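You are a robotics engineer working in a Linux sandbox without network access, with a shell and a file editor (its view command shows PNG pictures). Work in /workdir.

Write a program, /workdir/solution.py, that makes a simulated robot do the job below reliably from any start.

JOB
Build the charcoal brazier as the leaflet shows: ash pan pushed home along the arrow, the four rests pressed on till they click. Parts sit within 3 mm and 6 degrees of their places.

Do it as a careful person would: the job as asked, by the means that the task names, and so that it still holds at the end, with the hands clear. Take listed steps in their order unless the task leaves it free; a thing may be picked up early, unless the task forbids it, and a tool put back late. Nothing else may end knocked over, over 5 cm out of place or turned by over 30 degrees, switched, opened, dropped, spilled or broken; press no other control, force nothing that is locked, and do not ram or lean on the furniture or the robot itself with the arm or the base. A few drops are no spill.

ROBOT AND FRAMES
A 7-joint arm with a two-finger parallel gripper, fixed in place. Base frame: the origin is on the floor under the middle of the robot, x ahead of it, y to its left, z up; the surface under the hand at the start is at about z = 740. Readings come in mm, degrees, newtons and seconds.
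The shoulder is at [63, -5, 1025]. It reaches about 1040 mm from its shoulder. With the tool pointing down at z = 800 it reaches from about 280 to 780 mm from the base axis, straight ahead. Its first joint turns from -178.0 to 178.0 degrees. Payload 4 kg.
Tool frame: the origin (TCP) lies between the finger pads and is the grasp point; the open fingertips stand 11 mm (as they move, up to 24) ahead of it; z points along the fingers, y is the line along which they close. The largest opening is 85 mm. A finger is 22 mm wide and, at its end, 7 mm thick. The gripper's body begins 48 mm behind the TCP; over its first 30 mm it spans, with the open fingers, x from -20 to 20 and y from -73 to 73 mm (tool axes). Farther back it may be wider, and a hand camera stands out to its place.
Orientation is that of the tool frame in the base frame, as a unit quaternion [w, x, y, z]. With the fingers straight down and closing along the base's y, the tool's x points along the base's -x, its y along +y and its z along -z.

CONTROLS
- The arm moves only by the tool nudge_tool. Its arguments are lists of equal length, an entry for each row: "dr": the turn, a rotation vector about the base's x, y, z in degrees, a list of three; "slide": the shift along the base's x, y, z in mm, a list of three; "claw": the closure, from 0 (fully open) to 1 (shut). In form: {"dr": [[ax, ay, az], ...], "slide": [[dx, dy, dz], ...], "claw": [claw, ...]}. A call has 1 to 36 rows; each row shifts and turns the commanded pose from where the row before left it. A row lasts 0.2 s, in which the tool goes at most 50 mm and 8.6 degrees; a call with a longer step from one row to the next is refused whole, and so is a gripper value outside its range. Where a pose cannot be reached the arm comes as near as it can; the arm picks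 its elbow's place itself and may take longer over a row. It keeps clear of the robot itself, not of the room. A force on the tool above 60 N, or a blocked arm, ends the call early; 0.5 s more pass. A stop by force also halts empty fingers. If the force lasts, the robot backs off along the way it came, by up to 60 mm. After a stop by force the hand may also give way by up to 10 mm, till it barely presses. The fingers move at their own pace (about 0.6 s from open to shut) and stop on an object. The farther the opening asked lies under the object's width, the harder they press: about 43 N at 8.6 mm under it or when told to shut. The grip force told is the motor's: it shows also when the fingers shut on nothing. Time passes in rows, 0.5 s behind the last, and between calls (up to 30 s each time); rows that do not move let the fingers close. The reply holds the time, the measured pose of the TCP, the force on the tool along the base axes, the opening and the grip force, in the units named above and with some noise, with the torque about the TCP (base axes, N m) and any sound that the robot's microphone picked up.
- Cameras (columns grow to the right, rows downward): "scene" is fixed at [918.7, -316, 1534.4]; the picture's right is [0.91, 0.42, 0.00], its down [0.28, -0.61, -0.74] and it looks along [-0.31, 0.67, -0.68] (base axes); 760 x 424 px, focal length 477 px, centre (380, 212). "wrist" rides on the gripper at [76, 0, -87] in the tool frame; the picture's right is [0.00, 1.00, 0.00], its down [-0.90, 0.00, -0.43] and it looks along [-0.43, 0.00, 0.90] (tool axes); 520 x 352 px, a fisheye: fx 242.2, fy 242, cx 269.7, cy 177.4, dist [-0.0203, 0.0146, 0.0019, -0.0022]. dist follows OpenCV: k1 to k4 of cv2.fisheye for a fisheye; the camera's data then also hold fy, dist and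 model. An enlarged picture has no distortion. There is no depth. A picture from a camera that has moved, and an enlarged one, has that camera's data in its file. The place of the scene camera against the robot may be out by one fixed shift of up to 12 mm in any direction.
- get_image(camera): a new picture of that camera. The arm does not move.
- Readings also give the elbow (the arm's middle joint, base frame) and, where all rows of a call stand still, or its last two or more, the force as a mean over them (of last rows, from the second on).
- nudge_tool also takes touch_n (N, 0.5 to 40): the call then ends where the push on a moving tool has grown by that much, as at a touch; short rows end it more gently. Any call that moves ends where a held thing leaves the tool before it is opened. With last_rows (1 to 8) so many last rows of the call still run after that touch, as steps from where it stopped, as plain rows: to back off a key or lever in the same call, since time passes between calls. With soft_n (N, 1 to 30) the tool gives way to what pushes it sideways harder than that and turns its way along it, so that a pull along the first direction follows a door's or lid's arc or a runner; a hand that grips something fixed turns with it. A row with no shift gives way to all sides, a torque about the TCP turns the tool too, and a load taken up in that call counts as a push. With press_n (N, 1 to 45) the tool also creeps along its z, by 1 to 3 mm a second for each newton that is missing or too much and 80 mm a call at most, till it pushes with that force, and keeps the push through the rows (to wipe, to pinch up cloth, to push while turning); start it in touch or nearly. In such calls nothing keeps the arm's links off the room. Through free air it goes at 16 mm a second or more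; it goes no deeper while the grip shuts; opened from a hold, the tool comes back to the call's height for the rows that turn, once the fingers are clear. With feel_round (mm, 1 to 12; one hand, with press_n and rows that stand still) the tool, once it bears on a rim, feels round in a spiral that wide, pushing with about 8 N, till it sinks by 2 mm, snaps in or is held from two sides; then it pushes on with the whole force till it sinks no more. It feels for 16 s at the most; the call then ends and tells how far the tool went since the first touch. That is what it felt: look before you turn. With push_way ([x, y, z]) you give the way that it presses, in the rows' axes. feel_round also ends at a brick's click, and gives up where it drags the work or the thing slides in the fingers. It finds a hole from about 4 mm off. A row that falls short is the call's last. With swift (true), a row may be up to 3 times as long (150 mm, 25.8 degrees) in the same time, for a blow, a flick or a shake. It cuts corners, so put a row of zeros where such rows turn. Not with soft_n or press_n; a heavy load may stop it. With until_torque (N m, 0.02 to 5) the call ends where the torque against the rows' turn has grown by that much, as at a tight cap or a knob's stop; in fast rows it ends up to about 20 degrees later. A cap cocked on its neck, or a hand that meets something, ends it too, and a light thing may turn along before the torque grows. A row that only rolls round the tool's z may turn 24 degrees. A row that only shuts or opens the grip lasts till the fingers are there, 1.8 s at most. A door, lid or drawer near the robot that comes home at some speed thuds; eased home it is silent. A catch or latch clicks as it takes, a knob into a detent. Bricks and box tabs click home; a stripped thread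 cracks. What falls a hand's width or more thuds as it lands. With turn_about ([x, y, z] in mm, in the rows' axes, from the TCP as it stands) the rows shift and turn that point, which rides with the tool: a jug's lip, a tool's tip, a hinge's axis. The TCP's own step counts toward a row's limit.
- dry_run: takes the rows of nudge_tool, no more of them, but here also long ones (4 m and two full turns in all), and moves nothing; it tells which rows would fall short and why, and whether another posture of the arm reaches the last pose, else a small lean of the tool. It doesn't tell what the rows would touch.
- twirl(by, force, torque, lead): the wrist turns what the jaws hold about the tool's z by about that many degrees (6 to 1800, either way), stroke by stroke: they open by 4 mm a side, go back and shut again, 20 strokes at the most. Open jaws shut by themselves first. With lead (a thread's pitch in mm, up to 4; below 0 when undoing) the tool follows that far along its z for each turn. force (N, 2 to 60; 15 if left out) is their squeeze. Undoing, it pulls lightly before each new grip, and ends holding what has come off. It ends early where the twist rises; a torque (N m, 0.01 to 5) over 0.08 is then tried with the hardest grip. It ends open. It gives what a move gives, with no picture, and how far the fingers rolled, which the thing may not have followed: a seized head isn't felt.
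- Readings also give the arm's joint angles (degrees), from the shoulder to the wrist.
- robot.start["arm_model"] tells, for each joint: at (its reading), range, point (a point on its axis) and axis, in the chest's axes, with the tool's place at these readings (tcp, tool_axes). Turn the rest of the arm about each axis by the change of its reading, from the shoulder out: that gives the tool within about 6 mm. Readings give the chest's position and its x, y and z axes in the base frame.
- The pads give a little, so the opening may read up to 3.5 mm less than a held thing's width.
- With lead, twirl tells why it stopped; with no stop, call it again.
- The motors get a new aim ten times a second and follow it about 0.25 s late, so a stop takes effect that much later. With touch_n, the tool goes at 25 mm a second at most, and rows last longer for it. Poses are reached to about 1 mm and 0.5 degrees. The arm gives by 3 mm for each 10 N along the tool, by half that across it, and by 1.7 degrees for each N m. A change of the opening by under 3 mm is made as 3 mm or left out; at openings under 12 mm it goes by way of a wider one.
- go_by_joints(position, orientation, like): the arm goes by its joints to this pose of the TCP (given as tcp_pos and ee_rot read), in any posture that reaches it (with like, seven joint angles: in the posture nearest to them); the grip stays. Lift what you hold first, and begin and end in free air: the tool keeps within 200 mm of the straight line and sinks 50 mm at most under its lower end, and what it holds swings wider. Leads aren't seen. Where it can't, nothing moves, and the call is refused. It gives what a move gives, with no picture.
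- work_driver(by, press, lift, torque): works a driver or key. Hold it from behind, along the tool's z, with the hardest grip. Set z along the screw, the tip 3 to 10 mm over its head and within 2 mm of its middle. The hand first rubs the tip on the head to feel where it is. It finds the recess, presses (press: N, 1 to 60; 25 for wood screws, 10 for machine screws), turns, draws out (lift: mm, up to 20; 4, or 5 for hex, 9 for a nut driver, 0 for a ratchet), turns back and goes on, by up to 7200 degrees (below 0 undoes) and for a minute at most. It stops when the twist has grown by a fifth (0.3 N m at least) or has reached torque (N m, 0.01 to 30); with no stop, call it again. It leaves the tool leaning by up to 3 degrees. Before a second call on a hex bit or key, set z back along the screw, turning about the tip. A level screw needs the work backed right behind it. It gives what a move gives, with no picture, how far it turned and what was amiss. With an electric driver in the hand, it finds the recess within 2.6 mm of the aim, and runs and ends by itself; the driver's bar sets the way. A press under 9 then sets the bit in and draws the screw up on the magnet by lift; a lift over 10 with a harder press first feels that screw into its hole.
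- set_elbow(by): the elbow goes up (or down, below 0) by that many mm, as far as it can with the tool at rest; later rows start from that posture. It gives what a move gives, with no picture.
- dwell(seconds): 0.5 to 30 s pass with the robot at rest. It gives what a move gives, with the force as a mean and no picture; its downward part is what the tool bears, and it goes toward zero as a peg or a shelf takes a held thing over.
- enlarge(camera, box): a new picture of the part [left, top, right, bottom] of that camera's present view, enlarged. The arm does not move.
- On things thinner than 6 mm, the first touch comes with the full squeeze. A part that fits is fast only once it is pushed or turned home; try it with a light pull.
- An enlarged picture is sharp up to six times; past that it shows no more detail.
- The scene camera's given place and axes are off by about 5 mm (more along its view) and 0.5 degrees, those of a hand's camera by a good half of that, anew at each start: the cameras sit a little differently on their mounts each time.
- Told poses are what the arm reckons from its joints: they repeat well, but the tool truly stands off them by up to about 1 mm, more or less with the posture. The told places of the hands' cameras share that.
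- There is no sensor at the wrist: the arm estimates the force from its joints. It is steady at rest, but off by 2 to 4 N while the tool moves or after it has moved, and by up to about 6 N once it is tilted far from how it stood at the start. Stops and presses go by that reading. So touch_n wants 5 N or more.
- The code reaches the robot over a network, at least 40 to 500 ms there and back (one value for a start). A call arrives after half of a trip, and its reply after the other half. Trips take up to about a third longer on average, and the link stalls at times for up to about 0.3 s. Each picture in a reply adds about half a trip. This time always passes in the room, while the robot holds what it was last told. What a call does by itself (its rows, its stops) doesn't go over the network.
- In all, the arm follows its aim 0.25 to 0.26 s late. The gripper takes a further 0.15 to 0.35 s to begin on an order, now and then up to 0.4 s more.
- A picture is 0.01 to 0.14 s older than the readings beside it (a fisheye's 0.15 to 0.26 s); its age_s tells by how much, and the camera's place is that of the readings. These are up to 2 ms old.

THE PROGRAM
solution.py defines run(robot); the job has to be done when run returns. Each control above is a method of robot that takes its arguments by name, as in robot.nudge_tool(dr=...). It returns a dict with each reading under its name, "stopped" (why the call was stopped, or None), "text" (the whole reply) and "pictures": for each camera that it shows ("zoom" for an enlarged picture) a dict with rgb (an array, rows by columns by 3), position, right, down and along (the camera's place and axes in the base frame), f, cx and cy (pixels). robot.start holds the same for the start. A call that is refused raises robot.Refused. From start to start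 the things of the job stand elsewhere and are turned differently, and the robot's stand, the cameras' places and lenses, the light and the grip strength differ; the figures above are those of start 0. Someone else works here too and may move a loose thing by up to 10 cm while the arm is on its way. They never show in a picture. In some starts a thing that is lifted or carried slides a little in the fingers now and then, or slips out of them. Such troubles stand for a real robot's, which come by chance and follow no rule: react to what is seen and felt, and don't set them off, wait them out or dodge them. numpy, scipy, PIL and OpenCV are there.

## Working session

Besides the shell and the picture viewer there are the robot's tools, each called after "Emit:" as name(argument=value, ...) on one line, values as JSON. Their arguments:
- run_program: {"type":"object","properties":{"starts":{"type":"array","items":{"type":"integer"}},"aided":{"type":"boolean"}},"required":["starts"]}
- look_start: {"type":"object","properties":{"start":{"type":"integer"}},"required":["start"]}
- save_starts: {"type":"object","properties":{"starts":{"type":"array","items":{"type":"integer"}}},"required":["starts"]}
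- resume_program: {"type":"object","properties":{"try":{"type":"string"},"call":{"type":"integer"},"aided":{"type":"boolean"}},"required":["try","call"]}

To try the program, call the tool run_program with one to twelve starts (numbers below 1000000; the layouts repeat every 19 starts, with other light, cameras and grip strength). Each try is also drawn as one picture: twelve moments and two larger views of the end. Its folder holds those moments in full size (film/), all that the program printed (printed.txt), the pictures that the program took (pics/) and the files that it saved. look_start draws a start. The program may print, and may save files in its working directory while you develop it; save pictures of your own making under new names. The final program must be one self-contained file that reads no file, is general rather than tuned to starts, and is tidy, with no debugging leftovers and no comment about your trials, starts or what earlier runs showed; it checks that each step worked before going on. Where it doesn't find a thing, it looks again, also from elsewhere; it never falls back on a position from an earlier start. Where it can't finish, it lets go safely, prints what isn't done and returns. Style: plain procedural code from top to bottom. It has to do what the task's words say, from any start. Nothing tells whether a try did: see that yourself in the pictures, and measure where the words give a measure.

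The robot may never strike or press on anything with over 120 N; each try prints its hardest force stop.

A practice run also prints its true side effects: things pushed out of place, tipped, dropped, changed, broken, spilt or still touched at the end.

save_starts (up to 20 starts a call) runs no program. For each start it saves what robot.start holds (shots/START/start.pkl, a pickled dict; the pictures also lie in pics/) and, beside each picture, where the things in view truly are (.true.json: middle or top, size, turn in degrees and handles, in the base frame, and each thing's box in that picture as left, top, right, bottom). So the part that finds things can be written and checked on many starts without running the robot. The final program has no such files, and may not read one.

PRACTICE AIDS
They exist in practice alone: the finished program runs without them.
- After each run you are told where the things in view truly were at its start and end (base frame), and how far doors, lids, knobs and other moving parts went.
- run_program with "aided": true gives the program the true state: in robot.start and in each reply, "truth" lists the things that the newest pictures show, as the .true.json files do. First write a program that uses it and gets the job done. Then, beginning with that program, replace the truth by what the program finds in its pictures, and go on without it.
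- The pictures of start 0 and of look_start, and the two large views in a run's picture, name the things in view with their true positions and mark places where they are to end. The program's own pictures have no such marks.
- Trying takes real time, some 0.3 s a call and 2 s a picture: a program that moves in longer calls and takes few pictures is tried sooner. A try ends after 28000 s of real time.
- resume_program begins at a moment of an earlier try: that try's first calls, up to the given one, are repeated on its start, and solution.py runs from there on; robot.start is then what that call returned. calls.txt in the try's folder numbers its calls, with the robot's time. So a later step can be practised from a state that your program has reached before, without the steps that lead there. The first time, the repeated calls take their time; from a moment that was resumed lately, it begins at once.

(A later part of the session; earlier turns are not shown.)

Emit:
run_program(starts=[178,182,183,184,185,186])

```text
start 178: the program ran to its end; ended at 685 s after 456 calls; force stops 0; side effects: none; picture: runs/075_start178/film.png
truly, at the start (base frame, mm): brazier frame middle [507.0, 187.0, 803.0], turned 131.0 degrees; brazier front middle [271.0, 243.0, 793.0], turned -45.0 degrees; brazier wall middle [299.0, 271.0, 793.0], turned -45.0 degrees; brazier wall middle [330.0, 302.0, 793.0], turned -45.0 degrees; brazier wall middle [358.0, 330.0, 793.0], turned -45.0 degrees; ash pan middle [660.0, 42.0, 757.0], turned -46.0 degrees; fire bowl middle [547.0, 457.0, 775.0], turned -44.0 degrees; fire grate middle [773.0, -245.0, 756.0], turned 50.0 degrees; round griddle middle [869.0, -96.0, 760.0], turned -52.0 degrees; griddle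 rest middle [395.0, 479.0, 755.0], turned -150.0 degrees; griddle rest middle [361.0, 398.0, 755.0], turned 54.0 degrees; griddle rest middle [306.0, 472.0, 755.0], turned -26.0 degrees; griddle rest middle [689.0, -62.0, 755.0], turned 59.0 degrees
truly, at the end (base frame, mm): brazier frame middle [478.0, 151.0, 803.0], turned 134.0 degrees; brazier wall middle [529.0, 97.0, 803.0], turned -137.0 degrees; brazier wall middle [424.0, 99.0, 803.0], turned -46.0 degrees; fire bowl middle [478.0, 152.0, 836.0], turned -46.0 degrees; round griddle middle [478.0, 152.0, 894.0], turned -46.0 degrees; griddle rest middle [584.0, 148.0, 868.0], turned -137.0 degrees; griddle rest middle [475.0, 45.0, 868.0], turned 63.0 degrees; griddle rest middle [480.0, 257.0, 868.0], turned -13.0 degrees; griddle rest middle [372.0, 154.0, 868.0], turned 77.0 degrees
Trying again: the bowl has left the fingers
The brazier is built.

start 182: the program ran to its end; ended at 811 s after 420 calls; force stops 0; side effects: none; picture: runs/075_start182/film.png
truly, at the start (base frame, mm): brazier frame middle [600.0, 202.0, 803.0], turned 133.0 degrees; brazier front middle [342.0, 243.0, 793.0], turned -45.0 degrees; brazier wall middle [370.0, 271.0, 793.0], turned -45.0 degrees; brazier wall middle [401.0, 302.0, 793.0], turned -45.0 degrees; brazier wall middle [429.0, 330.0, 793.0], turned -45.0 degrees; ash pan middle [655.0, -10.0, 757.0], turned -41.0 degrees; fire bowl middle [555.0, 480.0, 775.0], turned -139.0 degrees; fire grate middle [815.0, 155.0, 756.0], turned -54.0 degrees; round griddle middle [939.0, -65.0, 760.0], turned 92.0 degrees; griddle rest middle [299.0, 380.0, 755.0], turned 149.0 degrees; griddle rest middle [234.0, 326.0, 755.0], turned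 144.0 degrees; griddle rest middle [445.0, 168.0, 755.0], turned 73.0 degrees; griddle rest middle [758.0, -187.0, 755.0], turned 39.0 degrees
truly, at the end (base frame, mm): brazier frame middle [601.0, 129.0, 803.0], turned 177.0 degrees; brazier wall middle [526.0, 133.0, 803.0], turned -93.0 degrees; ash pan middle [602.0, 156.0, 775.0], turned 177.0 degrees; fire bowl middle [602.0, 130.0, 836.0], turned 177.0 degrees; round griddle middle [600.0, 128.0, 894.0], turned 175.0 degrees; griddle rest middle [522.0, 59.0, 868.0], turned 144.0 degrees; griddle rest middle [672.0, 50.0, 868.0], turned 134.0 degrees; griddle rest middle [680.0, 200.0, 868.0], turned 67.0 degrees; griddle rest middle [530.0, 208.0, 868.0], turned 28.0 degrees
The brazier is built.

start 183: the program ran to its end; ended at 866 s after 494 calls; force stops 0; side effects: none; picture: runs/075_start183/film.png
truly, at the start (base frame, mm): brazier frame middle [431.0, 574.0, 803.0], turned 108.0 degrees; brazier front middle [94.0, 490.0, 793.0], turned -45.0 degrees; brazier wall middle [122.0, 518.0, 793.0], turned -45.0 degrees; brazier wall middle [153.0, 549.0, 793.0], turned -45.0 degrees; brazier wall middle [181.0, 578.0, 793.0], turned -45.0 degrees; ash pan middle [354.0, 271.0, 757.0], turned 138.0 degrees; fire bowl middle [359.0, 862.0, 775.0], turned 52.0 degrees; fire grate middle [538.0, 373.0, 756.0], turned -163.0 degrees; round griddle middle [737.0, 169.0, 760.0], turned -54.0 degrees; griddle rest middle [155.0, 675.0, 755.0], turned -79.0 degrees; griddle rest middle [246.0, 386.0, 755.0], turned -151.0 degrees; griddle rest middle [66.0, 702.0, 755.0], turned 31.0 degrees; griddle rest middle [546.0, 235.0, 755.0], turned -51.0 degrees
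truly, at the end (base frame, mm): brazier frame middle [374.0, 463.0, 803.0], turned 48.0 degrees; brazier front middle [429.0, 412.0, 803.0], turned -132.0 degrees; brazier wall middle [324.0, 407.0, 803.0], turned -42.0 degrees; ash pan middle [393.0, 445.0, 775.0], turned 48.0 degrees; fire bowl middle [374.0, 463.0, 836.0], turned 47.0 degrees; round griddle middle [374.0, 463.0, 894.0], turned 47.0 degrees; griddle rest middle [379.0, 357.0, 868.0], turned -93.0 degrees; griddle rest middle [480.0, 468.0, 868.0], turned -162.0 degrees; griddle rest middle [268.0, 458.0, 868.0], turned 18.0 degrees; griddle rest middle [369.0, 569.0, 868.0], turned -62.0 degrees
Trying again: the rest has left the fingers
The brazier is built.

start 184: the program ran to its end; ended at 593 s after 412 calls; force stops 0; side effects: none; picture: runs/075_start184/film.png
truly, at the start (base frame, mm): brazier frame middle [530.0, 91.0, 803.0], turned -70.0 degrees; brazier front middle [263.0, 280.0, 793.0], turned -90.0 degrees; brazier wall middle [303.0, 280.0, 793.0], turned -90.0 degrees; brazier wall middle [347.0, 280.0, 793.0], turned -90.0 degrees; brazier wall middle [387.0, 280.0, 793.0], turned -90.0 degrees; ash pan middle [304.0, 63.0, 757.0], turned -41.0 degrees; fire bowl middle [623.0, 385.0, 775.0], turned -40.0 degrees; fire grate middle [310.0, -108.0, 756.0], turned 113.0 degrees; round griddle middle [490.0, -334.0, 760.0], turned 18.0 degrees; griddle rest middle [260.0, 430.0, 755.0], turned -31.0 degrees; griddle rest middle [414.0, 496.0, 755.0], turned 19.0 degrees; griddle rest middle [465.0, 528.0, 755.0], turned 65.0 degrees; griddle rest middle [471.0, -111.0, 755.0], turned 174.0 degrees; charcoal brazier leaflet middle [789.0, -148.0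, 873.0], turned -86.0 degrees
truly, at the end (base frame, mm): brazier frame middle [530.0, 91.0, 803.0], turned -70.0 degrees; brazier front middle [460.0, 65.0, 803.0], turned -70.0 degrees; brazier wall middle [556.0, 21.0, 803.0], turned -160.0 degrees; ash pan middle [505.0, 83.0, 775.0], turned -70.0 degrees; fire bowl middle [529.0, 92.0, 836.0], turned -70.0 degrees; fire grate middle [529.0, 92.0, 820.0], turned 110.0 degrees; round griddle middle [531.0, 91.0, 894.0], turned 110.0 degrees; griddle rest middle [486.0, -5.0, 868.0], turned -41.0 degrees; griddle rest middle [434.0, 135.0, 868.0], turned 4.0 degrees; griddle rest middle [574.0, 187.0, 868.0], turned 55.0 degrees; griddle rest middle [627.0, 47.0, 868.0], turned 163.0 degrees; charcoal brazier leaflet middle [789.0, -148.0, 873.0], turned -86.0 degrees
The brazier is built.

start 185: the program ran to its end; ended at 722 s after 437 calls; force stops 0; side effects: none; picture: runs/075_start185/film.png
truly, at the start (base frame, mm): brazier frame middle [340.0, 335.0, 803.0], turned -133.0 degrees; brazier front middle [165.0, 419.0, 793.0], turned -45.0 degrees; brazier wall middle [193.0, 448.0, 793.0], turned -45.0 degrees; brazier wall middle [224.0, 479.0, 793.0], turned -45.0 degrees; brazier wall middle [252.0, 507.0, 793.0], turned -45.0 degrees; ash pan middle [453.0, 166.0, 757.0], turned 51.0 degrees; fire bowl middle [568.0, 606.0, 775.0], turned 113.0 degrees; fire grate middle [575.0, 331.0, 756.0], turned -157.0 degrees; round griddle middle [699.0, 125.0, 760.0], turned 44.0 degrees; griddle rest middle [153.0, 597.0, 755.0], turned -54.0 degrees; griddle rest middle [376.0, 662.0, 755.0], turned -57.0 degrees; griddle rest middle [134.0, 777.0, 755.0], turned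 47.0 degrees; griddle rest middle [574.0, -17.0, 755.0], turned -94.0 degrees
truly, at the end (base frame, mm): brazier frame middle [415.0, 335.0, 803.0], turned -177.0 degrees; brazier wall middle [419.0, 261.0, 803.0], turned -177.0 degrees; ash pan middle [413.0, 362.0, 775.0], turned -177.0 degrees; fire bowl middle [414.0, 336.0, 836.0], turned -177.0 degrees; round griddle middle [415.0, 336.0, 894.0], turned -177.0 degrees; griddle rest middle [344.0, 257.0, 868.0], turned -51.0 degrees; griddle rest middle [486.0, 414.0, 868.0], turned -53.0 degrees; griddle rest middle [336.0, 406.0, 868.0], turned 47.0 degrees; griddle rest middle [494.0, 264.0, 868.0], turned -92.0 degrees
Trying again: the fingers have not closed on the bowl
The brazier is built.

start 186: the program ran to its end; ended at 818 s after 423 calls; force stops 0; side effects: none; picture: runs/075_start186/film.png
truly, at the start (base frame, mm): brazier frame middle [437.0, 544.0, 803.0], turned -35.0 degrees; brazier front middle [129.0, 525.0, 793.0], turned -45.0 degrees; brazier wall middle [158.0, 554.0, 793.0], turned -45.0 degrees; brazier wall middle [189.0, 585.0, 793.0], turned -45.0 degrees; brazier wall middle [217.0, 613.0, 793.0], turned -45.0 degrees; ash pan middle [292.0, 362.0, 757.0], turned -159.0 degrees; fire bowl middle [349.0, 770.0, 775.0], turned 129.0 degrees; fire grate middle [594.0, 130.0, 756.0], turned -12.0 degrees; round griddle middle [621.0, 376.0, 760.0], turned -47.0 degrees; griddle rest middle [48.0, 617.0, 755.0], turned -169.0 degrees; griddle rest middle [267.0, 518.0, 755.0], turned 93.0 degrees; griddle rest middle [130.0, 750.0, 755.0], turned -50.0 degrees; griddle rest middle [423.0, 283.0, 755.0], turned -161.0 degrees
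truly, at the end (base frame, mm): brazier frame middle [438.0, 494.0, 803.0], turned -66.0 degrees; brazier wall middle [469.0, 425.0, 803.0], turned -156.0 degrees; ash pan middle [415.0, 482.0, 775.0], turned -66.0 degrees; fire bowl middle [438.0, 495.0, 836.0], turned 114.0 degrees; round griddle middle [438.0, 495.0, 894.0], turned -66.0 degrees; griddle rest middle [476.0, 593.0, 868.0], turned 158.0 degrees; griddle rest middle [400.0, 395.0, 868.0], turned 58.0 degrees; griddle rest middle [339.0, 532.0, 868.0], turned -58.0 degrees; griddle rest middle [537.0, 456.0, 868.0], turned -171.0 degrees
The brazier is built.
```

Emit:
run_program(starts=[187,188,189,190,191,192])

```text
start 187: the program ran to its end; ended at 701 s after 411 calls; force stops 0; side effects: none; picture: runs/076_start187/film.png
truly, at the start (base frame, mm): brazier frame middle [568.0, 409.0, 803.0], turned -46.0 degrees; brazier front middle [200.0, 384.0, 793.0], turned -45.0 degrees; brazier wall middle [229.0, 412.0, 793.0], turned -45.0 degrees; brazier wall middle [259.0, 443.0, 793.0], turned -45.0 degrees; brazier wall middle [288.0, 472.0, 793.0], turned -45.0 degrees; ash pan middle [463.0, 228.0, 757.0], turned 5.0 degrees; fire bowl middle [462.0, 653.0, 775.0], turned 75.0 degrees; fire grate middle [719.0, 241.0, 756.0], turned 57.0 degrees; round griddle middle [825.0, 84.0, 760.0], turned 144.0 degrees; griddle rest middle [50.0, 569.0, 755.0], turned 141.0 degrees; griddle rest middle [387.0, 509.0, 755.0], turned 88.0 degrees; griddle rest middle [155.0, 704.0, 755.0], turned -62.0 degrees; griddle rest middle [630.0, -59.0, 755.0], turned 4.0 degrees
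truly, at the end (base frame, mm): brazier frame middle [537.0, 408.0, 803.0], turned -20.0 degrees; brazier front middle [512.0, 337.0, 803.0], turned 160.0 degrees; brazier wall middle [607.0, 382.0, 803.0], turned -110.0 degrees; ash pan middle [529.0, 382.0, 775.0], turned -20.0 degrees; fire bowl middle [538.0, 408.0, 836.0], turned 160.0 degrees; round griddle middle [537.0, 407.0, 894.0], turned 161.0 degrees; griddle rest middle [582.0, 312.0, 868.0], turned 145.0 degrees; griddle rest middle [632.0, 453.0, 868.0], turned 99.0 degrees; griddle rest middle [491.0, 503.0, 868.0], turned -51.0 degrees; griddle rest middle [441.0, 362.0, 868.0], turned 27.0 degrees
The brazier is built.

start 188: the program ran to its end; ended at 755 s after 444 calls; force stops 0; side effects: none; picture: runs/076_start188/film.png
truly, at the start (base frame, mm): brazier frame middle [589.0, 366.0, 803.0], turned 60.0 degrees; brazier front middle [271.0, 313.0, 793.0], turned -45.0 degrees; brazier wall middle [299.0, 342.0, 793.0], turned -45.0 degrees; brazier wall middle [330.0, 373.0, 793.0], turned -45.0 degrees; brazier wall middle [358.0, 401.0, 793.0], turned -45.0 degrees; ash pan middle [477.0, 163.0, 757.0], turned -92.0 degrees; fire bowl middle [447.0, 620.0, 775.0], turned 157.0 degrees; fire grate middle [678.0, 208.0, 756.0], turned -29.0 degrees; round griddle middle [795.0, 10.0, 760.0], turned -127.0 degrees; griddle rest middle [432.0, 312.0, 755.0], turned -61.0 degrees; griddle rest middle [387.0, 453.0, 755.0], turned 130.0 degrees; griddle rest middle [194.0, 502.0, 755.0], turned 83.0 degrees; griddle rest middle [545.0, 50.0, 755.0], turned -80.0 degrees
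truly, at the end (base frame, mm): brazier frame middle [554.0, 401.0, 803.0], turned -3.0 degrees; brazier front middle [550.0, 326.0, 803.0], turned -3.0 degrees; brazier wall middle [629.0, 397.0, 803.0], turned -93.0 degrees; ash pan middle [554.0, 374.0, 775.0], turned -4.0 degrees; fire bowl middle [554.0, 401.0, 836.0], turned 177.0 degrees; round griddle middle [556.0, 400.0, 894.0], turned 177.0 degrees; griddle rest middle [634.0, 471.0, 868.0], turned -65.0 degrees; griddle rest middle [475.0, 330.0, 868.0], turned 79.0 degrees; griddle rest middle [625.0, 321.0, 868.0], turned -82.0 degrees
The brazier is built.

start 189: the program ran to its end; ended at 1075 s after 477 calls; force stops 0; side effects: brazier back on the floor; picture: runs/076_start189/film.png
truly, at the start (base frame, mm): brazier frame middle [542.0, -44.0, 803.0], turned -90.0 degrees; brazier front middle [313.0, 230.0, 793.0], turned -90.0 degrees; brazier wall middle [353.0, 230.0, 793.0], turned -90.0 degrees; brazier wall middle [397.0, 230.0, 793.0], turned -90.0 degrees; brazier wall middle [437.0, 230.0, 793.0], turned -90.0 degrees; ash pan middle [353.0, -15.0, 757.0], turned 9.0 degrees; fire bowl middle [683.0, 253.0, 775.0], turned -96.0 degrees; fire grate middle [351.0, -362.0, 756.0], turned -166.0 degrees; round griddle middle [544.0, -372.0, 760.0], turned -99.0 degrees; griddle rest middle [505.0, 514.0, 755.0], turned 103.0 degrees; griddle rest middle [552.0, 291.0, 755.0], turned 70.0 degrees; griddle rest middle [430.0, 382.0, 755.0], turned -88.0 degrees; griddle rest middle [377.0, -524.0, 755.0], turned 164.0 degrees
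truly, at the end (base frame, mm): brazier frame middle [542.0, -44.0, 803.0], turned -90.0 degrees; brazier front middle [313.0, 230.0, 793.0], turned -90.0 degrees; brazier wall middle [617.0, -44.0, 803.0], turned -90.0 degrees; brazier wall middle [541.0, 31.0, 803.0], turned -180.0 degrees; ash pan middle [353.0, -15.0, 757.0], turned 9.0 degrees; fire bowl middle [683.0, 253.0, 775.0], turned -96.0 degrees; fire grate middle [351.0, -362.0, 756.0], turned -166.0 degrees; round griddle middle [544.0, -372.0, 760.0], turned -99.0 degrees; griddle rest middle [505.0, 514.0, 755.0], turned 103.0 degrees; griddle rest middle [662.0, 398.0, 755.0], turned 75.0 degrees; griddle rest middle [377.0, -524.0, 755.0], turned 164.0 degrees
Trying again: the wall has left the fingers
Trying again: the wall has left the fingers
Trying again: the wall is not to be found
Trying again: the wall is not where it was left
Trying again: the wall lies where the fingers can't get hold of it
Trying again: the wall is not to be found
Trying again: the wall is not to be found
Trying again: the wall is not to be found
Trying again: the wall is not to be found
Trying again: the wall is not to be found
Trying again: the wall is not to be found
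Trying again: the wall is not to be found
Stopped: the wall can't be put in its place. Not done: wall, front, pan, bowl, grate, rest, rest, rest, rest, griddle

start 190: the program ran to its end; ended at 837 s after 467 calls; force stops 0; side effects: none; picture: runs/076_start190/film.png
truly, at the start (base frame, mm): brazier frame middle [604.0, 405.0, 803.0], turned -129.0 degrees; brazier front middle [236.0, 419.0, 793.0], turned -45.0 degrees; brazier wall middle [264.0, 448.0, 793.0], turned -45.0 degrees; brazier wall middle [295.0, 479.0, 793.0], turned -45.0 degrees; brazier wall middle [323.0, 507.0, 793.0], turned -45.0 degrees; ash pan middle [436.0, 265.0, 757.0], turned -163.0 degrees; fire bowl middle [486.0, 707.0, 775.0], turned 108.0 degrees; fire grate middle [675.0, 38.0, 756.0], turned 53.0 degrees; round griddle middle [761.0, 220.0, 760.0], turned -64.0 degrees; griddle rest middle [279.0, 682.0, 755.0], turned 168.0 degrees; griddle rest middle [228.0, 644.0, 755.0], turned -14.0 degrees; griddle rest middle [434.0, 497.0, 755.0], turned -117.0 degrees; griddle rest middle [558.0, 94.0, 755.0], turned 9.0 degrees
truly, at the end (base frame, mm): brazier frame middle [621.0, 375.0, 803.0], turned -104.0 degrees; brazier wall middle [694.0, 357.0, 803.0], turned -104.0 degrees; brazier wall middle [603.0, 302.0, 803.0], turned 166.0 degrees; fire bowl middle [620.0, 374.0, 836.0], turned 76.0 degrees; round griddle middle [621.0, 375.0, 894.0], turned -104.0 degrees; griddle rest middle [566.0, 466.0, 868.0], turned 153.0 degrees; griddle rest middle [530.0, 321.0, 868.0], turned -28.0 degrees; griddle rest middle [712.0, 430.0, 868.0], turned -126.0 degrees; griddle rest middle [675.0, 284.0, 868.0], turned -3.0 degrees
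Trying again: the grate has left the fingers
The brazier is built.

start 191: the program ran to its end; ended at 748 s after 442 calls; force stops 0; side effects: none; picture: runs/076_start191/film.png
truly, at the start (base frame, mm): brazier frame middle [500.0, 496.0, 803.0], turned 46.0 degrees; brazier front middle [165.0, 419.0, 793.0], turned -45.0 degrees; brazier wall middle [193.0, 448.0, 793.0], turned -45.0 degrees; brazier wall middle [224.0, 479.0, 793.0], turned -45.0 degrees; brazier wall middle [252.0, 507.0, 793.0], turned -45.0 degrees; ash pan middle [574.0, 278.0, 757.0], turned -27.0 degrees; fire bowl middle [444.0, 767.0, 775.0], turned -105.0 degrees; fire grate middle [363.0, 348.0, 756.0], turned 12.0 degrees; round griddle middle [782.0, 129.0, 760.0], turned -65.0 degrees; griddle rest middle [44.0, 633.0, 755.0], turned -123.0 degrees; griddle rest middle [201.0, 736.0, 755.0], turned 22.0 degrees; griddle rest middle [336.0, 570.0, 755.0], turned -48.0 degrees; griddle rest middle [558.0, 77.0, 755.0], turned -67.0 degrees
truly, at the end (base frame, mm): brazier frame middle [471.0, 498.0, 803.0], turned 19.0 degrees; brazier front middle [495.0, 427.0, 803.0], turned -161.0 degrees; ash pan middle [481.0, 473.0, 775.0], turned 19.0 degrees; fire bowl middle [470.0, 498.0, 836.0], turned -161.0 degrees; round griddle middle [471.0, 497.0, 894.0], turned 19.0 degrees; griddle rest middle [376.0, 545.0, 868.0], turned -133.0 degrees; griddle rest middle [566.0, 451.0, 868.0], turned 9.0 degrees; griddle rest middle [518.0, 593.0, 868.0], turned -60.0 degrees; griddle rest middle [424.0, 403.0, 868.0], turned -81.0 degrees; charcoal brazier leaflet middle [850.0, 491.0, 873.0], turned -41.0 degrees
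The brazier is built.

start 192: the program ran to its end; ended at 545 s after 377 calls; force stops 0; side effects: none; picture: runs/076_start192/film.png
truly, at the start (base frame, mm): brazier frame middle [573.0, 303.0, 803.0], turned 22.0 degrees; brazier front middle [200.0, 313.0, 793.0], turned -45.0 degrees; brazier wall middle [228.0, 342.0, 793.0], turned -45.0 degrees; brazier wall middle [259.0, 373.0, 793.0], turned -45.0 degrees; brazier wall middle [287.0, 401.0, 793.0], turned -45.0 degrees; ash pan middle [436.0, 161.0, 757.0], turned 53.0 degrees; fire bowl middle [446.0, 548.0, 775.0], turned 119.0 degrees; fire grate middle [680.0, -112.0, 756.0], turned 18.0 degrees; round griddle middle [750.0, 106.0, 760.0], turned 51.0 degrees; griddle rest middle [295.0, 465.0, 755.0], turned 132.0 degrees; griddle rest middle [157.0, 429.0, 755.0], turned 122.0 degrees; griddle rest middle [242.0, 569.0, 755.0], turned -110.0 degrees; griddle rest middle [495.0, 52.0, 755.0], turned -125.0 degrees
truly, at the end (base frame, mm): brazier frame middle [573.0, 303.0, 803.0], turned 22.0 degrees; brazier front middle [601.0, 234.0, 803.0], turned -158.0 degrees; ash pan middle [583.0, 278.0, 775.0], turned 22.0 degrees; fire bowl middle [573.0, 303.0, 836.0], turned 22.0 degrees; round griddle middle [572.0, 303.0, 894.0], turned 22.0 degrees; griddle rest middle [614.0, 400.0, 868.0], turned 123.0 degrees; griddle rest middle [670.0, 261.0, 868.0], turned 84.0 degrees; griddle rest middle [475.0, 345.0, 868.0], turned -117.0 degrees; griddle rest middle [531.0, 205.0, 868.0], turned -133.0 degrees; charcoal brazier leaflet middle [882.0, 342.0, 873.0], turned -44.0 degrees
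The brazier is built.
```

View /workdir/runs/076_start189/film.png

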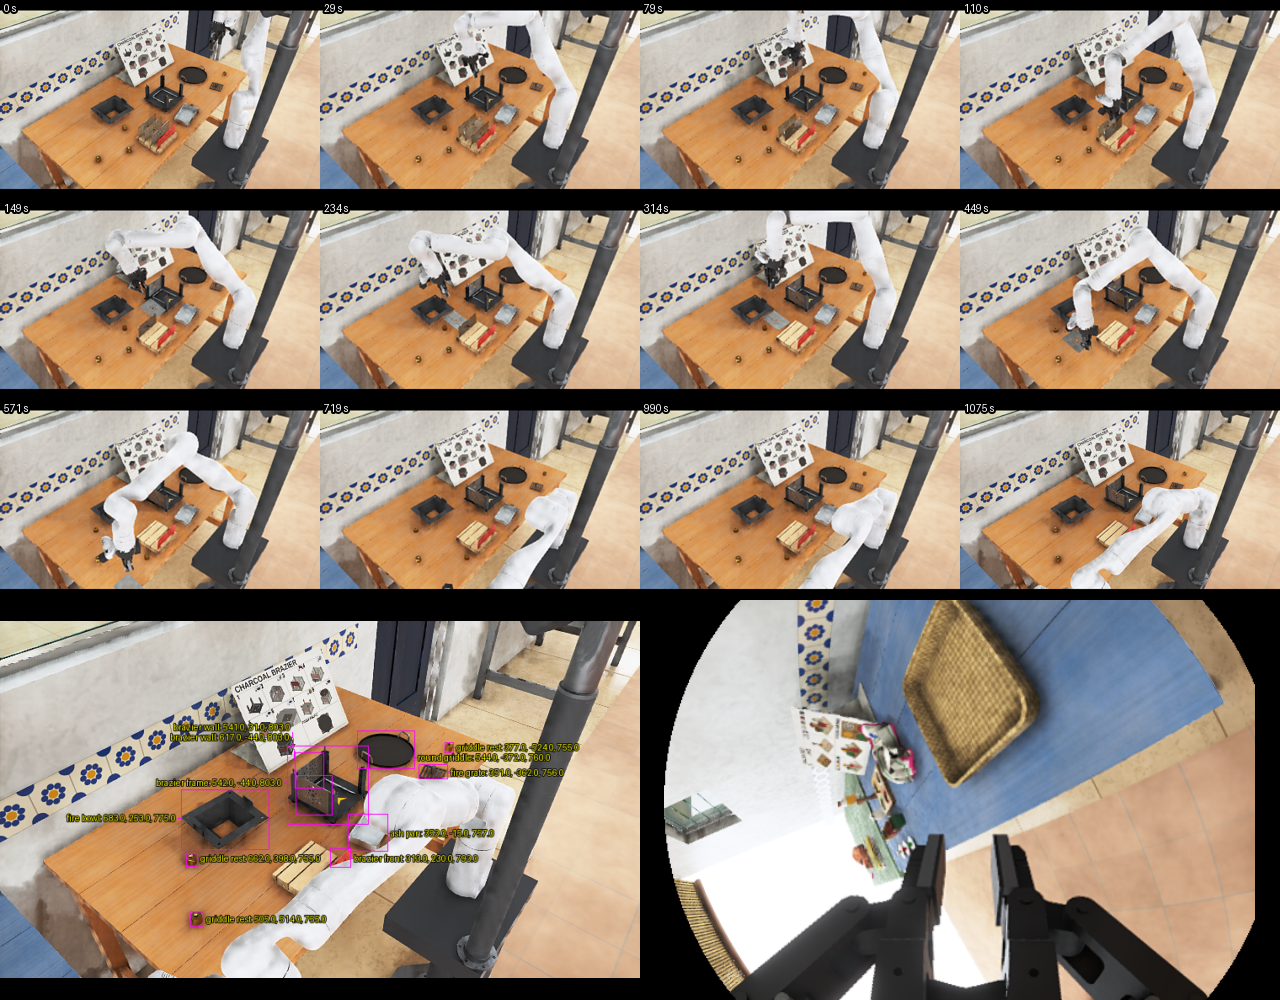

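View /workdir/runs/076_start188/film.png

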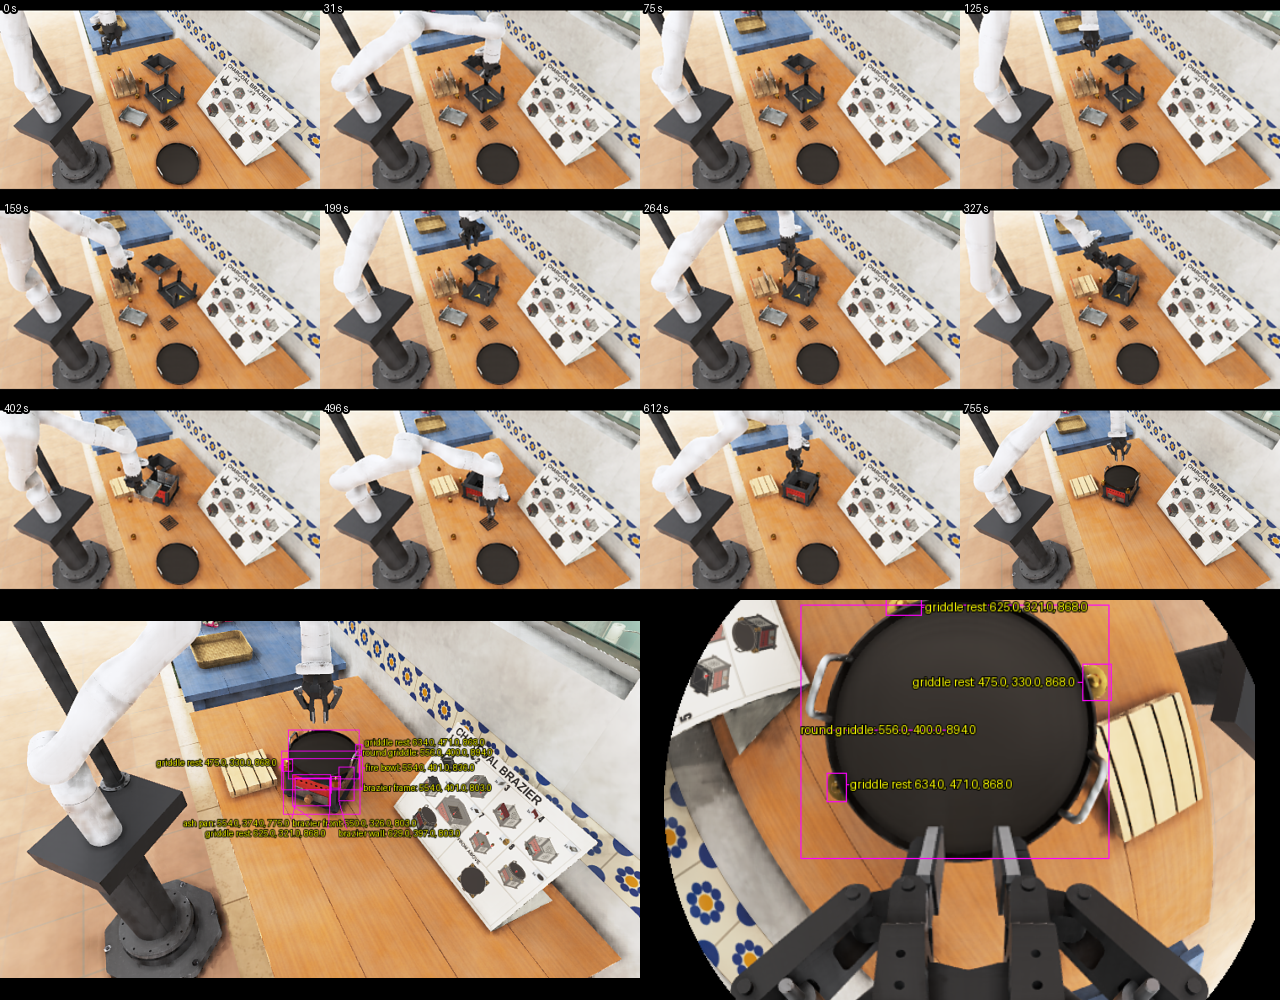

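```bash
cd /workdir; ls runs/076_start189/pics | grep png | tr '\n' ' '; echo; awk '{printf "%s:%s:%s ", $1,$2,substr($4,1,1)}' runs/076_start189/calls.txt | cut -c1-4200
```

```text
000_scene.png 000_wrist.png 003_zoom.png 007_zoom.png 010_zoom.png 014_zoom.png 018_zoom.png 022_zoom.png 026_zoom.png 030_zoom.png 037_zoom.png 044_zoom.png 049_zoom.png 052_zoom.png 062_zoom.png 071_zoom.png 078_zoom.png 085_zoom.png 089_zoom.png 092_zoom.png 096_zoom.png 099_zoom.png 103_zoom.png 107_zoom.png 122_zoom.png 125_zoom.png 128_zoom.png 132_zoom.png 135_zoom.png 138_zoom.png 142_zoom.png 147_zoom.png 154_zoom.png 158_zoom.png 161_zoom.png 170_zoom.png 174_zoom.png 179_zoom.png 186_zoom.png 207_zoom.png 210_zoom.png 213_zoom.png 217_zoom.png 220_zoom.png 223_zoom.png 227_zoom.png 230_zoom.png 235_zoom.png 242_zoom.png 260_zoom.png 263_zoom.png 266_zoom.png 270_zoom.png 273_zoom.png 276_zoom.png 280_zoom.png 293_zoom.png 296_zoom.png 299_zoom.png 302_zoom.png 305_zoom.png 309_zoom.png 312_zoom.png 316_zoom.png 328_zoom.png 331_zoom.png 334_zoom.png 338_zoom.png 341_zoom.png 344_zoom.png 347_zoom.png 350_zoom.png 353_zoom.png 357_zoom.png 360_zoom.png 363_zoom.png 366_zoom.png 371_zoom.png 375_zoom.png 379_zoom.png 382_zoom.png 385_zoom.png 388_zoom.png 391_zoom.png 394_zoom.png 398_zoom.png 401_zoom.png 404_zoom.png 407_zoom.png 410_zoom.png 413_zoom.png 416_zoom.png 420_zoom.png 423_zoom.png 426_zoom.png 429_zoom.png 432_zoom.png 435_zoom.png 438_zoom.png 441_zoom.png 445_zoom.png 448_zoom.png 451_zoom.png 454_zoom.png 457_zoom.png 460_zoom.png 464_zoom.png 467_zoom.png 470_zoom.png 473_zoom.png 476_zoom.png 479_zoom.png 482_zoom.png 485_zoom.png 489_zoom.png 492_zoom.png 495_zoom.png 498_zoom.png 501_zoom.png 504_zoom.png 507_zoom.png 511_zoom.png 514_zoom.png 517_zoom.png 520_zoom.png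 523_zoom.png 526_zoom.png 
1:2.2:n 2:3.4:d 3:3.5:e 4:6.2:n 5:7.3:d 6:7.5:e 7:10.0:n 8:11.1:d 9:11.3:e 10:13.8:n 11:14.9:d 12:15.1:e 13:17.6:n 14:18.7:d 15:18.9:e 16:28.6:n 17:29.7:d 18:29.9:e 19:34.0:n 20:35.1:d 21:35.3:e 22:39.4:n 23:40.6:d 24:40.7:e 25:61.5:n 26:64.5:n 27:65.6:n 28:66.7:d 29:66.8:e 30:68.0:n 31:70.2:n 32:71.5:n 33:72.7:n 34:73.8:d 35:74.0:e 36:76.2:n 37:79.1:n 38:80.2:d 39:80.3:e 40:81.4:n 41:82.6:d 42:82.7:e 43:83.9:n 44:89.6:n 45:91.2:n 46:93.2:n 47:94.1:n 48:96.2:n 49:97.4:d 50:97.5:e 51:99.8:n 52:103.3:g 53:104.2:n 54:107.6:n 55:108.6:n 56:109.8:d 57:110.1:e 58:111.1:n 59:113.3:n 60:114.7:n 61:116.0:n 62:117.1:d 63:117.2:e 64:119.5:n 65:122.5:n 66:123.9:n 67:125.8:n 68:126.9:d 69:127.1:e 70:129.6:n 71:130.8:d 72:130.9:e 73:133.0:n 74:134.1:d 75:134.3:e 76:148.7:n 77:149.8:d 78:149.9:e 79:152.7:n 80:153.8:d 81:154.0:e 82:157.6:n 83:158.7:d 84:158.8:e 85:178.1:n 86:179.2:d 87:179.4:e 88:189.1:n 89:192.3:n 90:194.4:n 91:196.4:n 92:199.1:n 93:204.1:n 94:207.0:n 95:208.0:n 96:209.9:n 97:211.8:n 98:212.9:d 99:213.0:e 100:215.4:n 101:216.5:d 102:216.6:e 103:219.0:n 104:220.1:d 105:220.3:e 106:234.0:n 107:235.2:d 108:235.3:e 109:238.0:n 110:239.1:d 111:239.3:e 112:242.4:n 113:243.5:d 114:243.6:e 115:265.7:n 116:266.8:d 117:267.0:e 118:268.7:n 119:270.5:n 120:271.6:n 121:272.7:d 122:272.8:e 123:273.8:n 124:276.3:n 125:277.7:n 126:279.0:n 127:280.1:d 128:280.3:e 129:282.6:n 130:286.0:n 131:287.2:d 132:287.3:e 133:288.3:n 134:289.5:d 135:289.6:e 136:290.8:n 137:296.4:n 138:298.1:n 139:299.9:n 140:300.8:n 141:302.6:n 142:303.7:d 143:303.9:e 144:314.2:n 145:315.4:d 146:315.5:e 147:317.1:n 148:320.7:n 149:322.6:n 150:323.7:d 151:323.8:e 152:325.8:n 153:328.3:n 154:329.7:n 155:331.0:n 156:332.1:d 157:332.2:e 158:334.2:n 159:336.2:n 160:338.3:n 161:340.3:n 162:341.6:n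 163:343.4:n 164:351.3:n 165:353.1:n 166:356.0:n 167:358.3:n 168:360.4:n 169:363.0:n 170:368.9:n 171:371.7:n 172:372.8:n 173:374.6:n 174:376.7:n 175:377.8:d 176:377.9:e 177:380.5:n 178:381.6:d 179:381.7:e 180:383.8:n 181:384.9:d 182:385.3:e 183:398.7:n 184:399.9:d 185:400.0:e 186:402.6:n 187:403.8:d 188:403.9:e 189:407.2:n 190:408.4:d 191:408.5:e 192:426.2:n 193:427.3:d 194:427.5:e 195:433.6:n 196:434.7:d 197:434.8:e 198:436.6:n 199:439.4:n 200:441.3:n 201:442.4:d 202:442.5:e 203:444.2:n 204:446.4:n 205:448.2:n 206:449.4:n 207:450.6:d 208:450.7:e 209:453.1:n 210:455.1:n 211:456.4:n 212:458.2:n 213:465.5:n 214:467.4:n 215:469.4:n 216:471.7:n 217:474.0:n 218:476.7:n 219:482.7:n 220:485.4:n 221:486.6:n 222:488.4:n 223:490.5:n 224:491.6:d 225:491.8:e 226:494.3:n 227:495.4:d 228:495.5:e 229:497.8:n 230:498.9:d 231:499.0:e 232:510.0:n 233:511.1:d 234:511.2:e 235:516.0:n 236:517.1:d 237:517.2:e 238:521.2:n 239:522.3:d 240:522.4:e 241:542.7:n 242:543.8:d 243:543.9:e 244:550.5:n 245:554.4:n 246:556.6:n 247:558.8:n 248:561.5:n 249:565.5:n 250:568.4:n 251:569.4:n 252:571.3:n 253:573.3:n 254:574.5:d 255:574.6:e 256:577.4:n 257:578.5:d 258:578.6:e 259:580.5:n 260:581.6:d 261:581.7:e 262:593.2:n 263:594.3:d 264:594.5:e 265:596.8:n 266:597.9:d 267:598.0:e 268:600.6:n 269:601.7:d 270:601.9:e 271:622.8:n 272:624.0:d 273:624.1:e 274:626.0:n 275:627.0:n 276:628.1:d 277:628.3:e 278:633.1:n 279:635.5:n 280:636.4:n 281:638.4:n 282:641.3:n 283:642.7:n 284:644.5:n 285:645.8:n 286:648.8:n 287:649.9:d 288:650.1:e 289:653.0:n 290:654.1:d 291:654.2:e 292:656.1:n 293:657.3:d 294:657.4:e 295:668.0:n 296:669.1:d 297:669.2:e 298:671.0:n 299:672.1:d 300:672.3:e 301:674.4:n 302:675.6:d 303:675.7:e 304:694.2:n 305:695.3:d 306:695.4:e 307:697.6:n 308:698.7:d 309:698.8:e 310:700.8:n 311:701.9:d 312:702.1:e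 313:718.7:n 314:719.8:d 315:720.0:e 316:722.1:n 317:723.2:d 318:723.3:e 319:724.5:n 320:725.8:d 321:725.9:e 322:740.8:n 323:741.9:d 324:742.0:e 325:743.4:n 326:745.8:n 327:747.5:n 328:748.6:d 329:748.8:e 330:750.1:n 331:752.6:n 332:753.7:d 333:753.9:e 334:756.4:n 335:757.5:d 336:757.6:e 337:758.8:n 338:759.9:d 339:760.0:e 340:769.0:n 341:770.1:d 342:770.2:e 343:771.3:n 344:772.4:d 345:772.5:e 346:774.5:n 347:775.6:d 348:775.7:e 349:789.3:n 350:790.4:d 351:790.6:e 352:796.6:n 353:797.7:d 354:797.9:e 355:800.0:n 356:801.1:d 357:801.3:e 358:803.0:n 359:804.1:d 360:804.2:e 361:816.4:n 362:817.5:d 363:817.6:e 364:818.6
```

```bash
cd /workdir; python - <<'EOF'
import cv2,numpy as np,glob
d='runs/076_start189/'
ims=[cv2.resize(cv2.imread(d+'pics/%03d_zoom.png'%k),(400,400)) for k in (260,263,266,270,273,276,280,293,296,299,302,305)]
cv2.imwrite('/tmp/m.png',np.vstack([np.hstack(ims[i:i+4]) for i in (0,4,8)]))
f=cv2.imread(glob.glob(d+'film/08_*')[0]); print(f.shape)
z=sorted(glob.glob('runs/076_start188/pics/*zoom.png'))[-6:]
cv2.imwrite('/tmp/n.png',np.vstack([np.hstack([cv2.resize(cv2.imread(p),(400,400)) for p in z[i:i+3]]) for i in (0,3)]))
EOF
sed -n '/^def plan_drag/,/^def plan_righting/p' solution.py; ls runs/076_start189/film
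```

```text
(400, 640, 3)
def plan_drag(thing, goal):
    """How to drag a fallen part to a goal, with the shut fingers pressed on it."""
    m, near, start, hand = SHAPES[thing.kind], others(thing), thing.pose, hand_shape(0)
    change = put(goal, m.middle) - put(start, m.middle)
    way = change * (1, 1, 0)
    steps = np.linspace(0, 1, int(np.linalg.norm(way) / 10) + 2)[1:, None] * way
    lows = [shifted(goal, d - way) for d in steps]
    props = in_the_way(m, [shifted(goal, (0, 0, h) - way) for h in (0, 10)], near, 5)
    beneath = in_the_way(m, [shifted(goal, -way)], [t for t in props if t.kind in RESTS], -0.5)
    beside = [t for t in near if t not in props]
    met = in_the_way(m, [shifted(raised(start, 4), d) for d in steps], [t for t in near if t not in beneath], -0.5)
    met += in_the_way(m, lows, beside, 5)
    if not all(map(is_light, met)):
        return None
    for aside in [np.zeros(3)] + [28 * heading(a) for a in range(0, 360, 60)]:
        below = put(start, m.middle) * (1, 1, 0) + aside + (0, 0, TABLE - 1)
        height = 1000 * cover(put(inv(start), [below]), put(inv(start), below + (0, 0, 1000)), m.solids)[0]
        if not height or put(inv(S.edge), below + way)[1] < 12:
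            continue
        places = [pose(below + (0, 0, height) + d) for d in [(0, 0, 0), change + (0, 0, 6), (0, 0, 50), *steps[::-3]]]
        paths = np.array(places) @ PRESSES[:, None]
        costs = strain(paths) + 4 * PRESSES[:, 2, 2]
        for path in paths[np.argsort(costs)[:np.isfinite(costs).sum()]]:
            blockers = list(dict.fromkeys(met + in_the_way(hand, path, beside, 4) + in_the_way(hand, path, props, 1)))
            if all(map(is_light, blockers)):
                return SimpleNamespace(act=drag, tool=path[0], shift=way, goal=goal, blockers=blockers,
                                       sweep=[(hand, path), (m, lows)])
    return None


def plan_scoop(panel, start, goals):
    """How to scoop up a panel that lies at start, and stand it at one of the goals."""
    m, near, grips = SHAPES[panel.kind], others(panel), scoops(panel.kind)
    if not goals:
        return None
    props, hand = in_the_way(m, [start], near, 2), hand_shape(grips[0].opening)
    paths = start @ np.array([grip.path for grip in grips])
    ways = np.array([[raised(T, h) for h in (0, 30, 90)] for T in goals])
    brings = ways @ np.array([grip.pose for grip in grips])[:, None, None]
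    efforts = np.where(brings[:, :, 0, 2, 2] < -0.9, strain(brings), np.inf)
    costs = efforts.min(1) + strain(paths) + [grip.cost for grip in grips]
    costs[grounded(hand, paths[:, 1]) | grounded(hand, paths[:, 2])] = np.inf
    best = SimpleNamespace(cost=np.inf)
    for g in np.argsort(costs):
        if costs[g] >= best.cost:
            break
        poses = [raised(T, 5) for T in start @ grips[g].tipped]
        blockers = list(dict.fromkeys(in_the_way(hand, paths[g], near, 1.5) + in_the_way(m, poses, near, -0.5)))
        cost = costs[g] + sum(20 if t in props else 6 for t in blockers) + 2 * bool(in_the_way(hand, paths[g], near, 4))
        if all(map(is_light, blockers)) and cost < best.cost:
            best = SimpleNamespace(act=scoop, cost=cost, grip=grips[g], way=ways[efforts[g].argmin()], path=paths[g],
                                   blockers=blockers, sweep=[(hand, paths[g]), (m, poses)])
    return best if best.cost < np.inf else None


def stands(panel):
    """The poses in which a panel can stand in its slot of the rack: on any edge, and facing either way."""
    return [S.rack.pose @ panel.site @ R @ pose((0, 0, half), (0, turn, 0)) @ flat(0, 0, -45)
            for R in QUARTERS[::2] for turn, half in ((0, 45), (90, 68), (180, 45), (270, 68))]


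def plan_rerack(panel, takeable):
    """How to stand a fallen panel in the rack, such that it can be taken from there.

    A panel that lies on top of something may have to be dragged first, till an edge juts out.
    """
    goals = [T for T in stands(panel) if takeable(T)]
    ways = [[raised(T, h) for h in (0, 30, 90)] for T in goals]
    plan = ways and (best_plan(panel, panel.pose, ways) or plan_scoop(panel, panel.pose, goals))
    if plan:
        return plan
    plans = []
    for d, a in product((25, 45, 70), range(0, 360, 30)):
        T = shifted(panel.pose, d * heading(a))
        beyond = put(T, SHAPES[panel.kind].middle) + 15 * heading(a)
        borne = any(hidden(np.array([beyond - (0, 0, 12)]), beyond, SHAPES[t.kind], t.pose)[0] for t in others(panel))
        if borne and (step := plan_drag(panel, T)) and (then := plan_scoop(panel, T, goals)):
            plans.append((then.cost + 6 * len(step.blockers) + d / 20, step))
    return min(plans, key=lambda option: option[0])[1] if plans else plan_to_edge(panel, goals)


def plan_to_edge(panel, goals):
    """The next drag on a fallen panel's way to the table's edge, where a finger can get under it."""
    m, low = SHAPES[panel.kind], laid_flat(panel.kind, panel.pose)
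    heavy = [t for t in others(panel) if not is_light(t)]
    (left, _), (right, back) = S.table
    cells = box(np.arange(left, right, 25), np.arange(15, back, 25), (0,))
    shifts = (put(S.edge, cells) - put(low, m.middle)) * (1, 1, 0)
    lengths = np.linalg.norm(shifts, axis=1)
    tolls, to_go = np.full((2, len(cells)), np.inf)
    for k, d in enumerate(shifts):
        met, tools = in_the_way(m, [shifted(low, d)], others(panel), 8), pose(put(low, m.middle) + d) @ PRESSES
        tools = tools[strain(tools[:, None]) < 2][:12]
        if (lengths[k] > 12 and all(map(is_light, met))
                and not all(in_the_way(hand_shape(0), [T], heavy, 6) for T in tools)):
            tolls[k] = 30 * len(met)
            if cells[k, 1] == 15 and (then := plan_scoop(panel, shifted(low, d), goals)):
                to_go[k] = 20 * then.cost
    steps = np.linalg.norm(cells[:, None] - cells, axis=2)
    steps[steps > 40] = np.inf
    for _ in range(80):
        to_go = np.minimum(to_go, tolls + (steps + to_go).min(1))
    to_go += 1000 * (to_go > to_go[lengths < 40].min(initial=np.inf))   # a drag has to bring it nearer, if any can
    best = SimpleNamespace(cost=np.inf)
    for k in np.argsort(to_go):
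        if to_go[k] < best.cost and lengths[k] < 190 and (plan := plan_drag(panel, shifted(low, shifts[k]))):
            plan.cost = to_go[k] + 150 * len(plan.blockers)
            best = plan if plan.cost < best.cost else best
    if best.cost == np.inf:
        panel.lost = panel.pose
        raise Trouble(f"the {panel.kind} lies where the fingers can't get hold of it")
    return best


def plan_righting(rest, T):
00_0s.png
01_29s.png
02_79s.png
03_110s.png
04_149s.png
05_234s.png
06_314s.png
07_449s.png
08_571s.png
09_719s.png
10_990s.png
11_1075s.png
```

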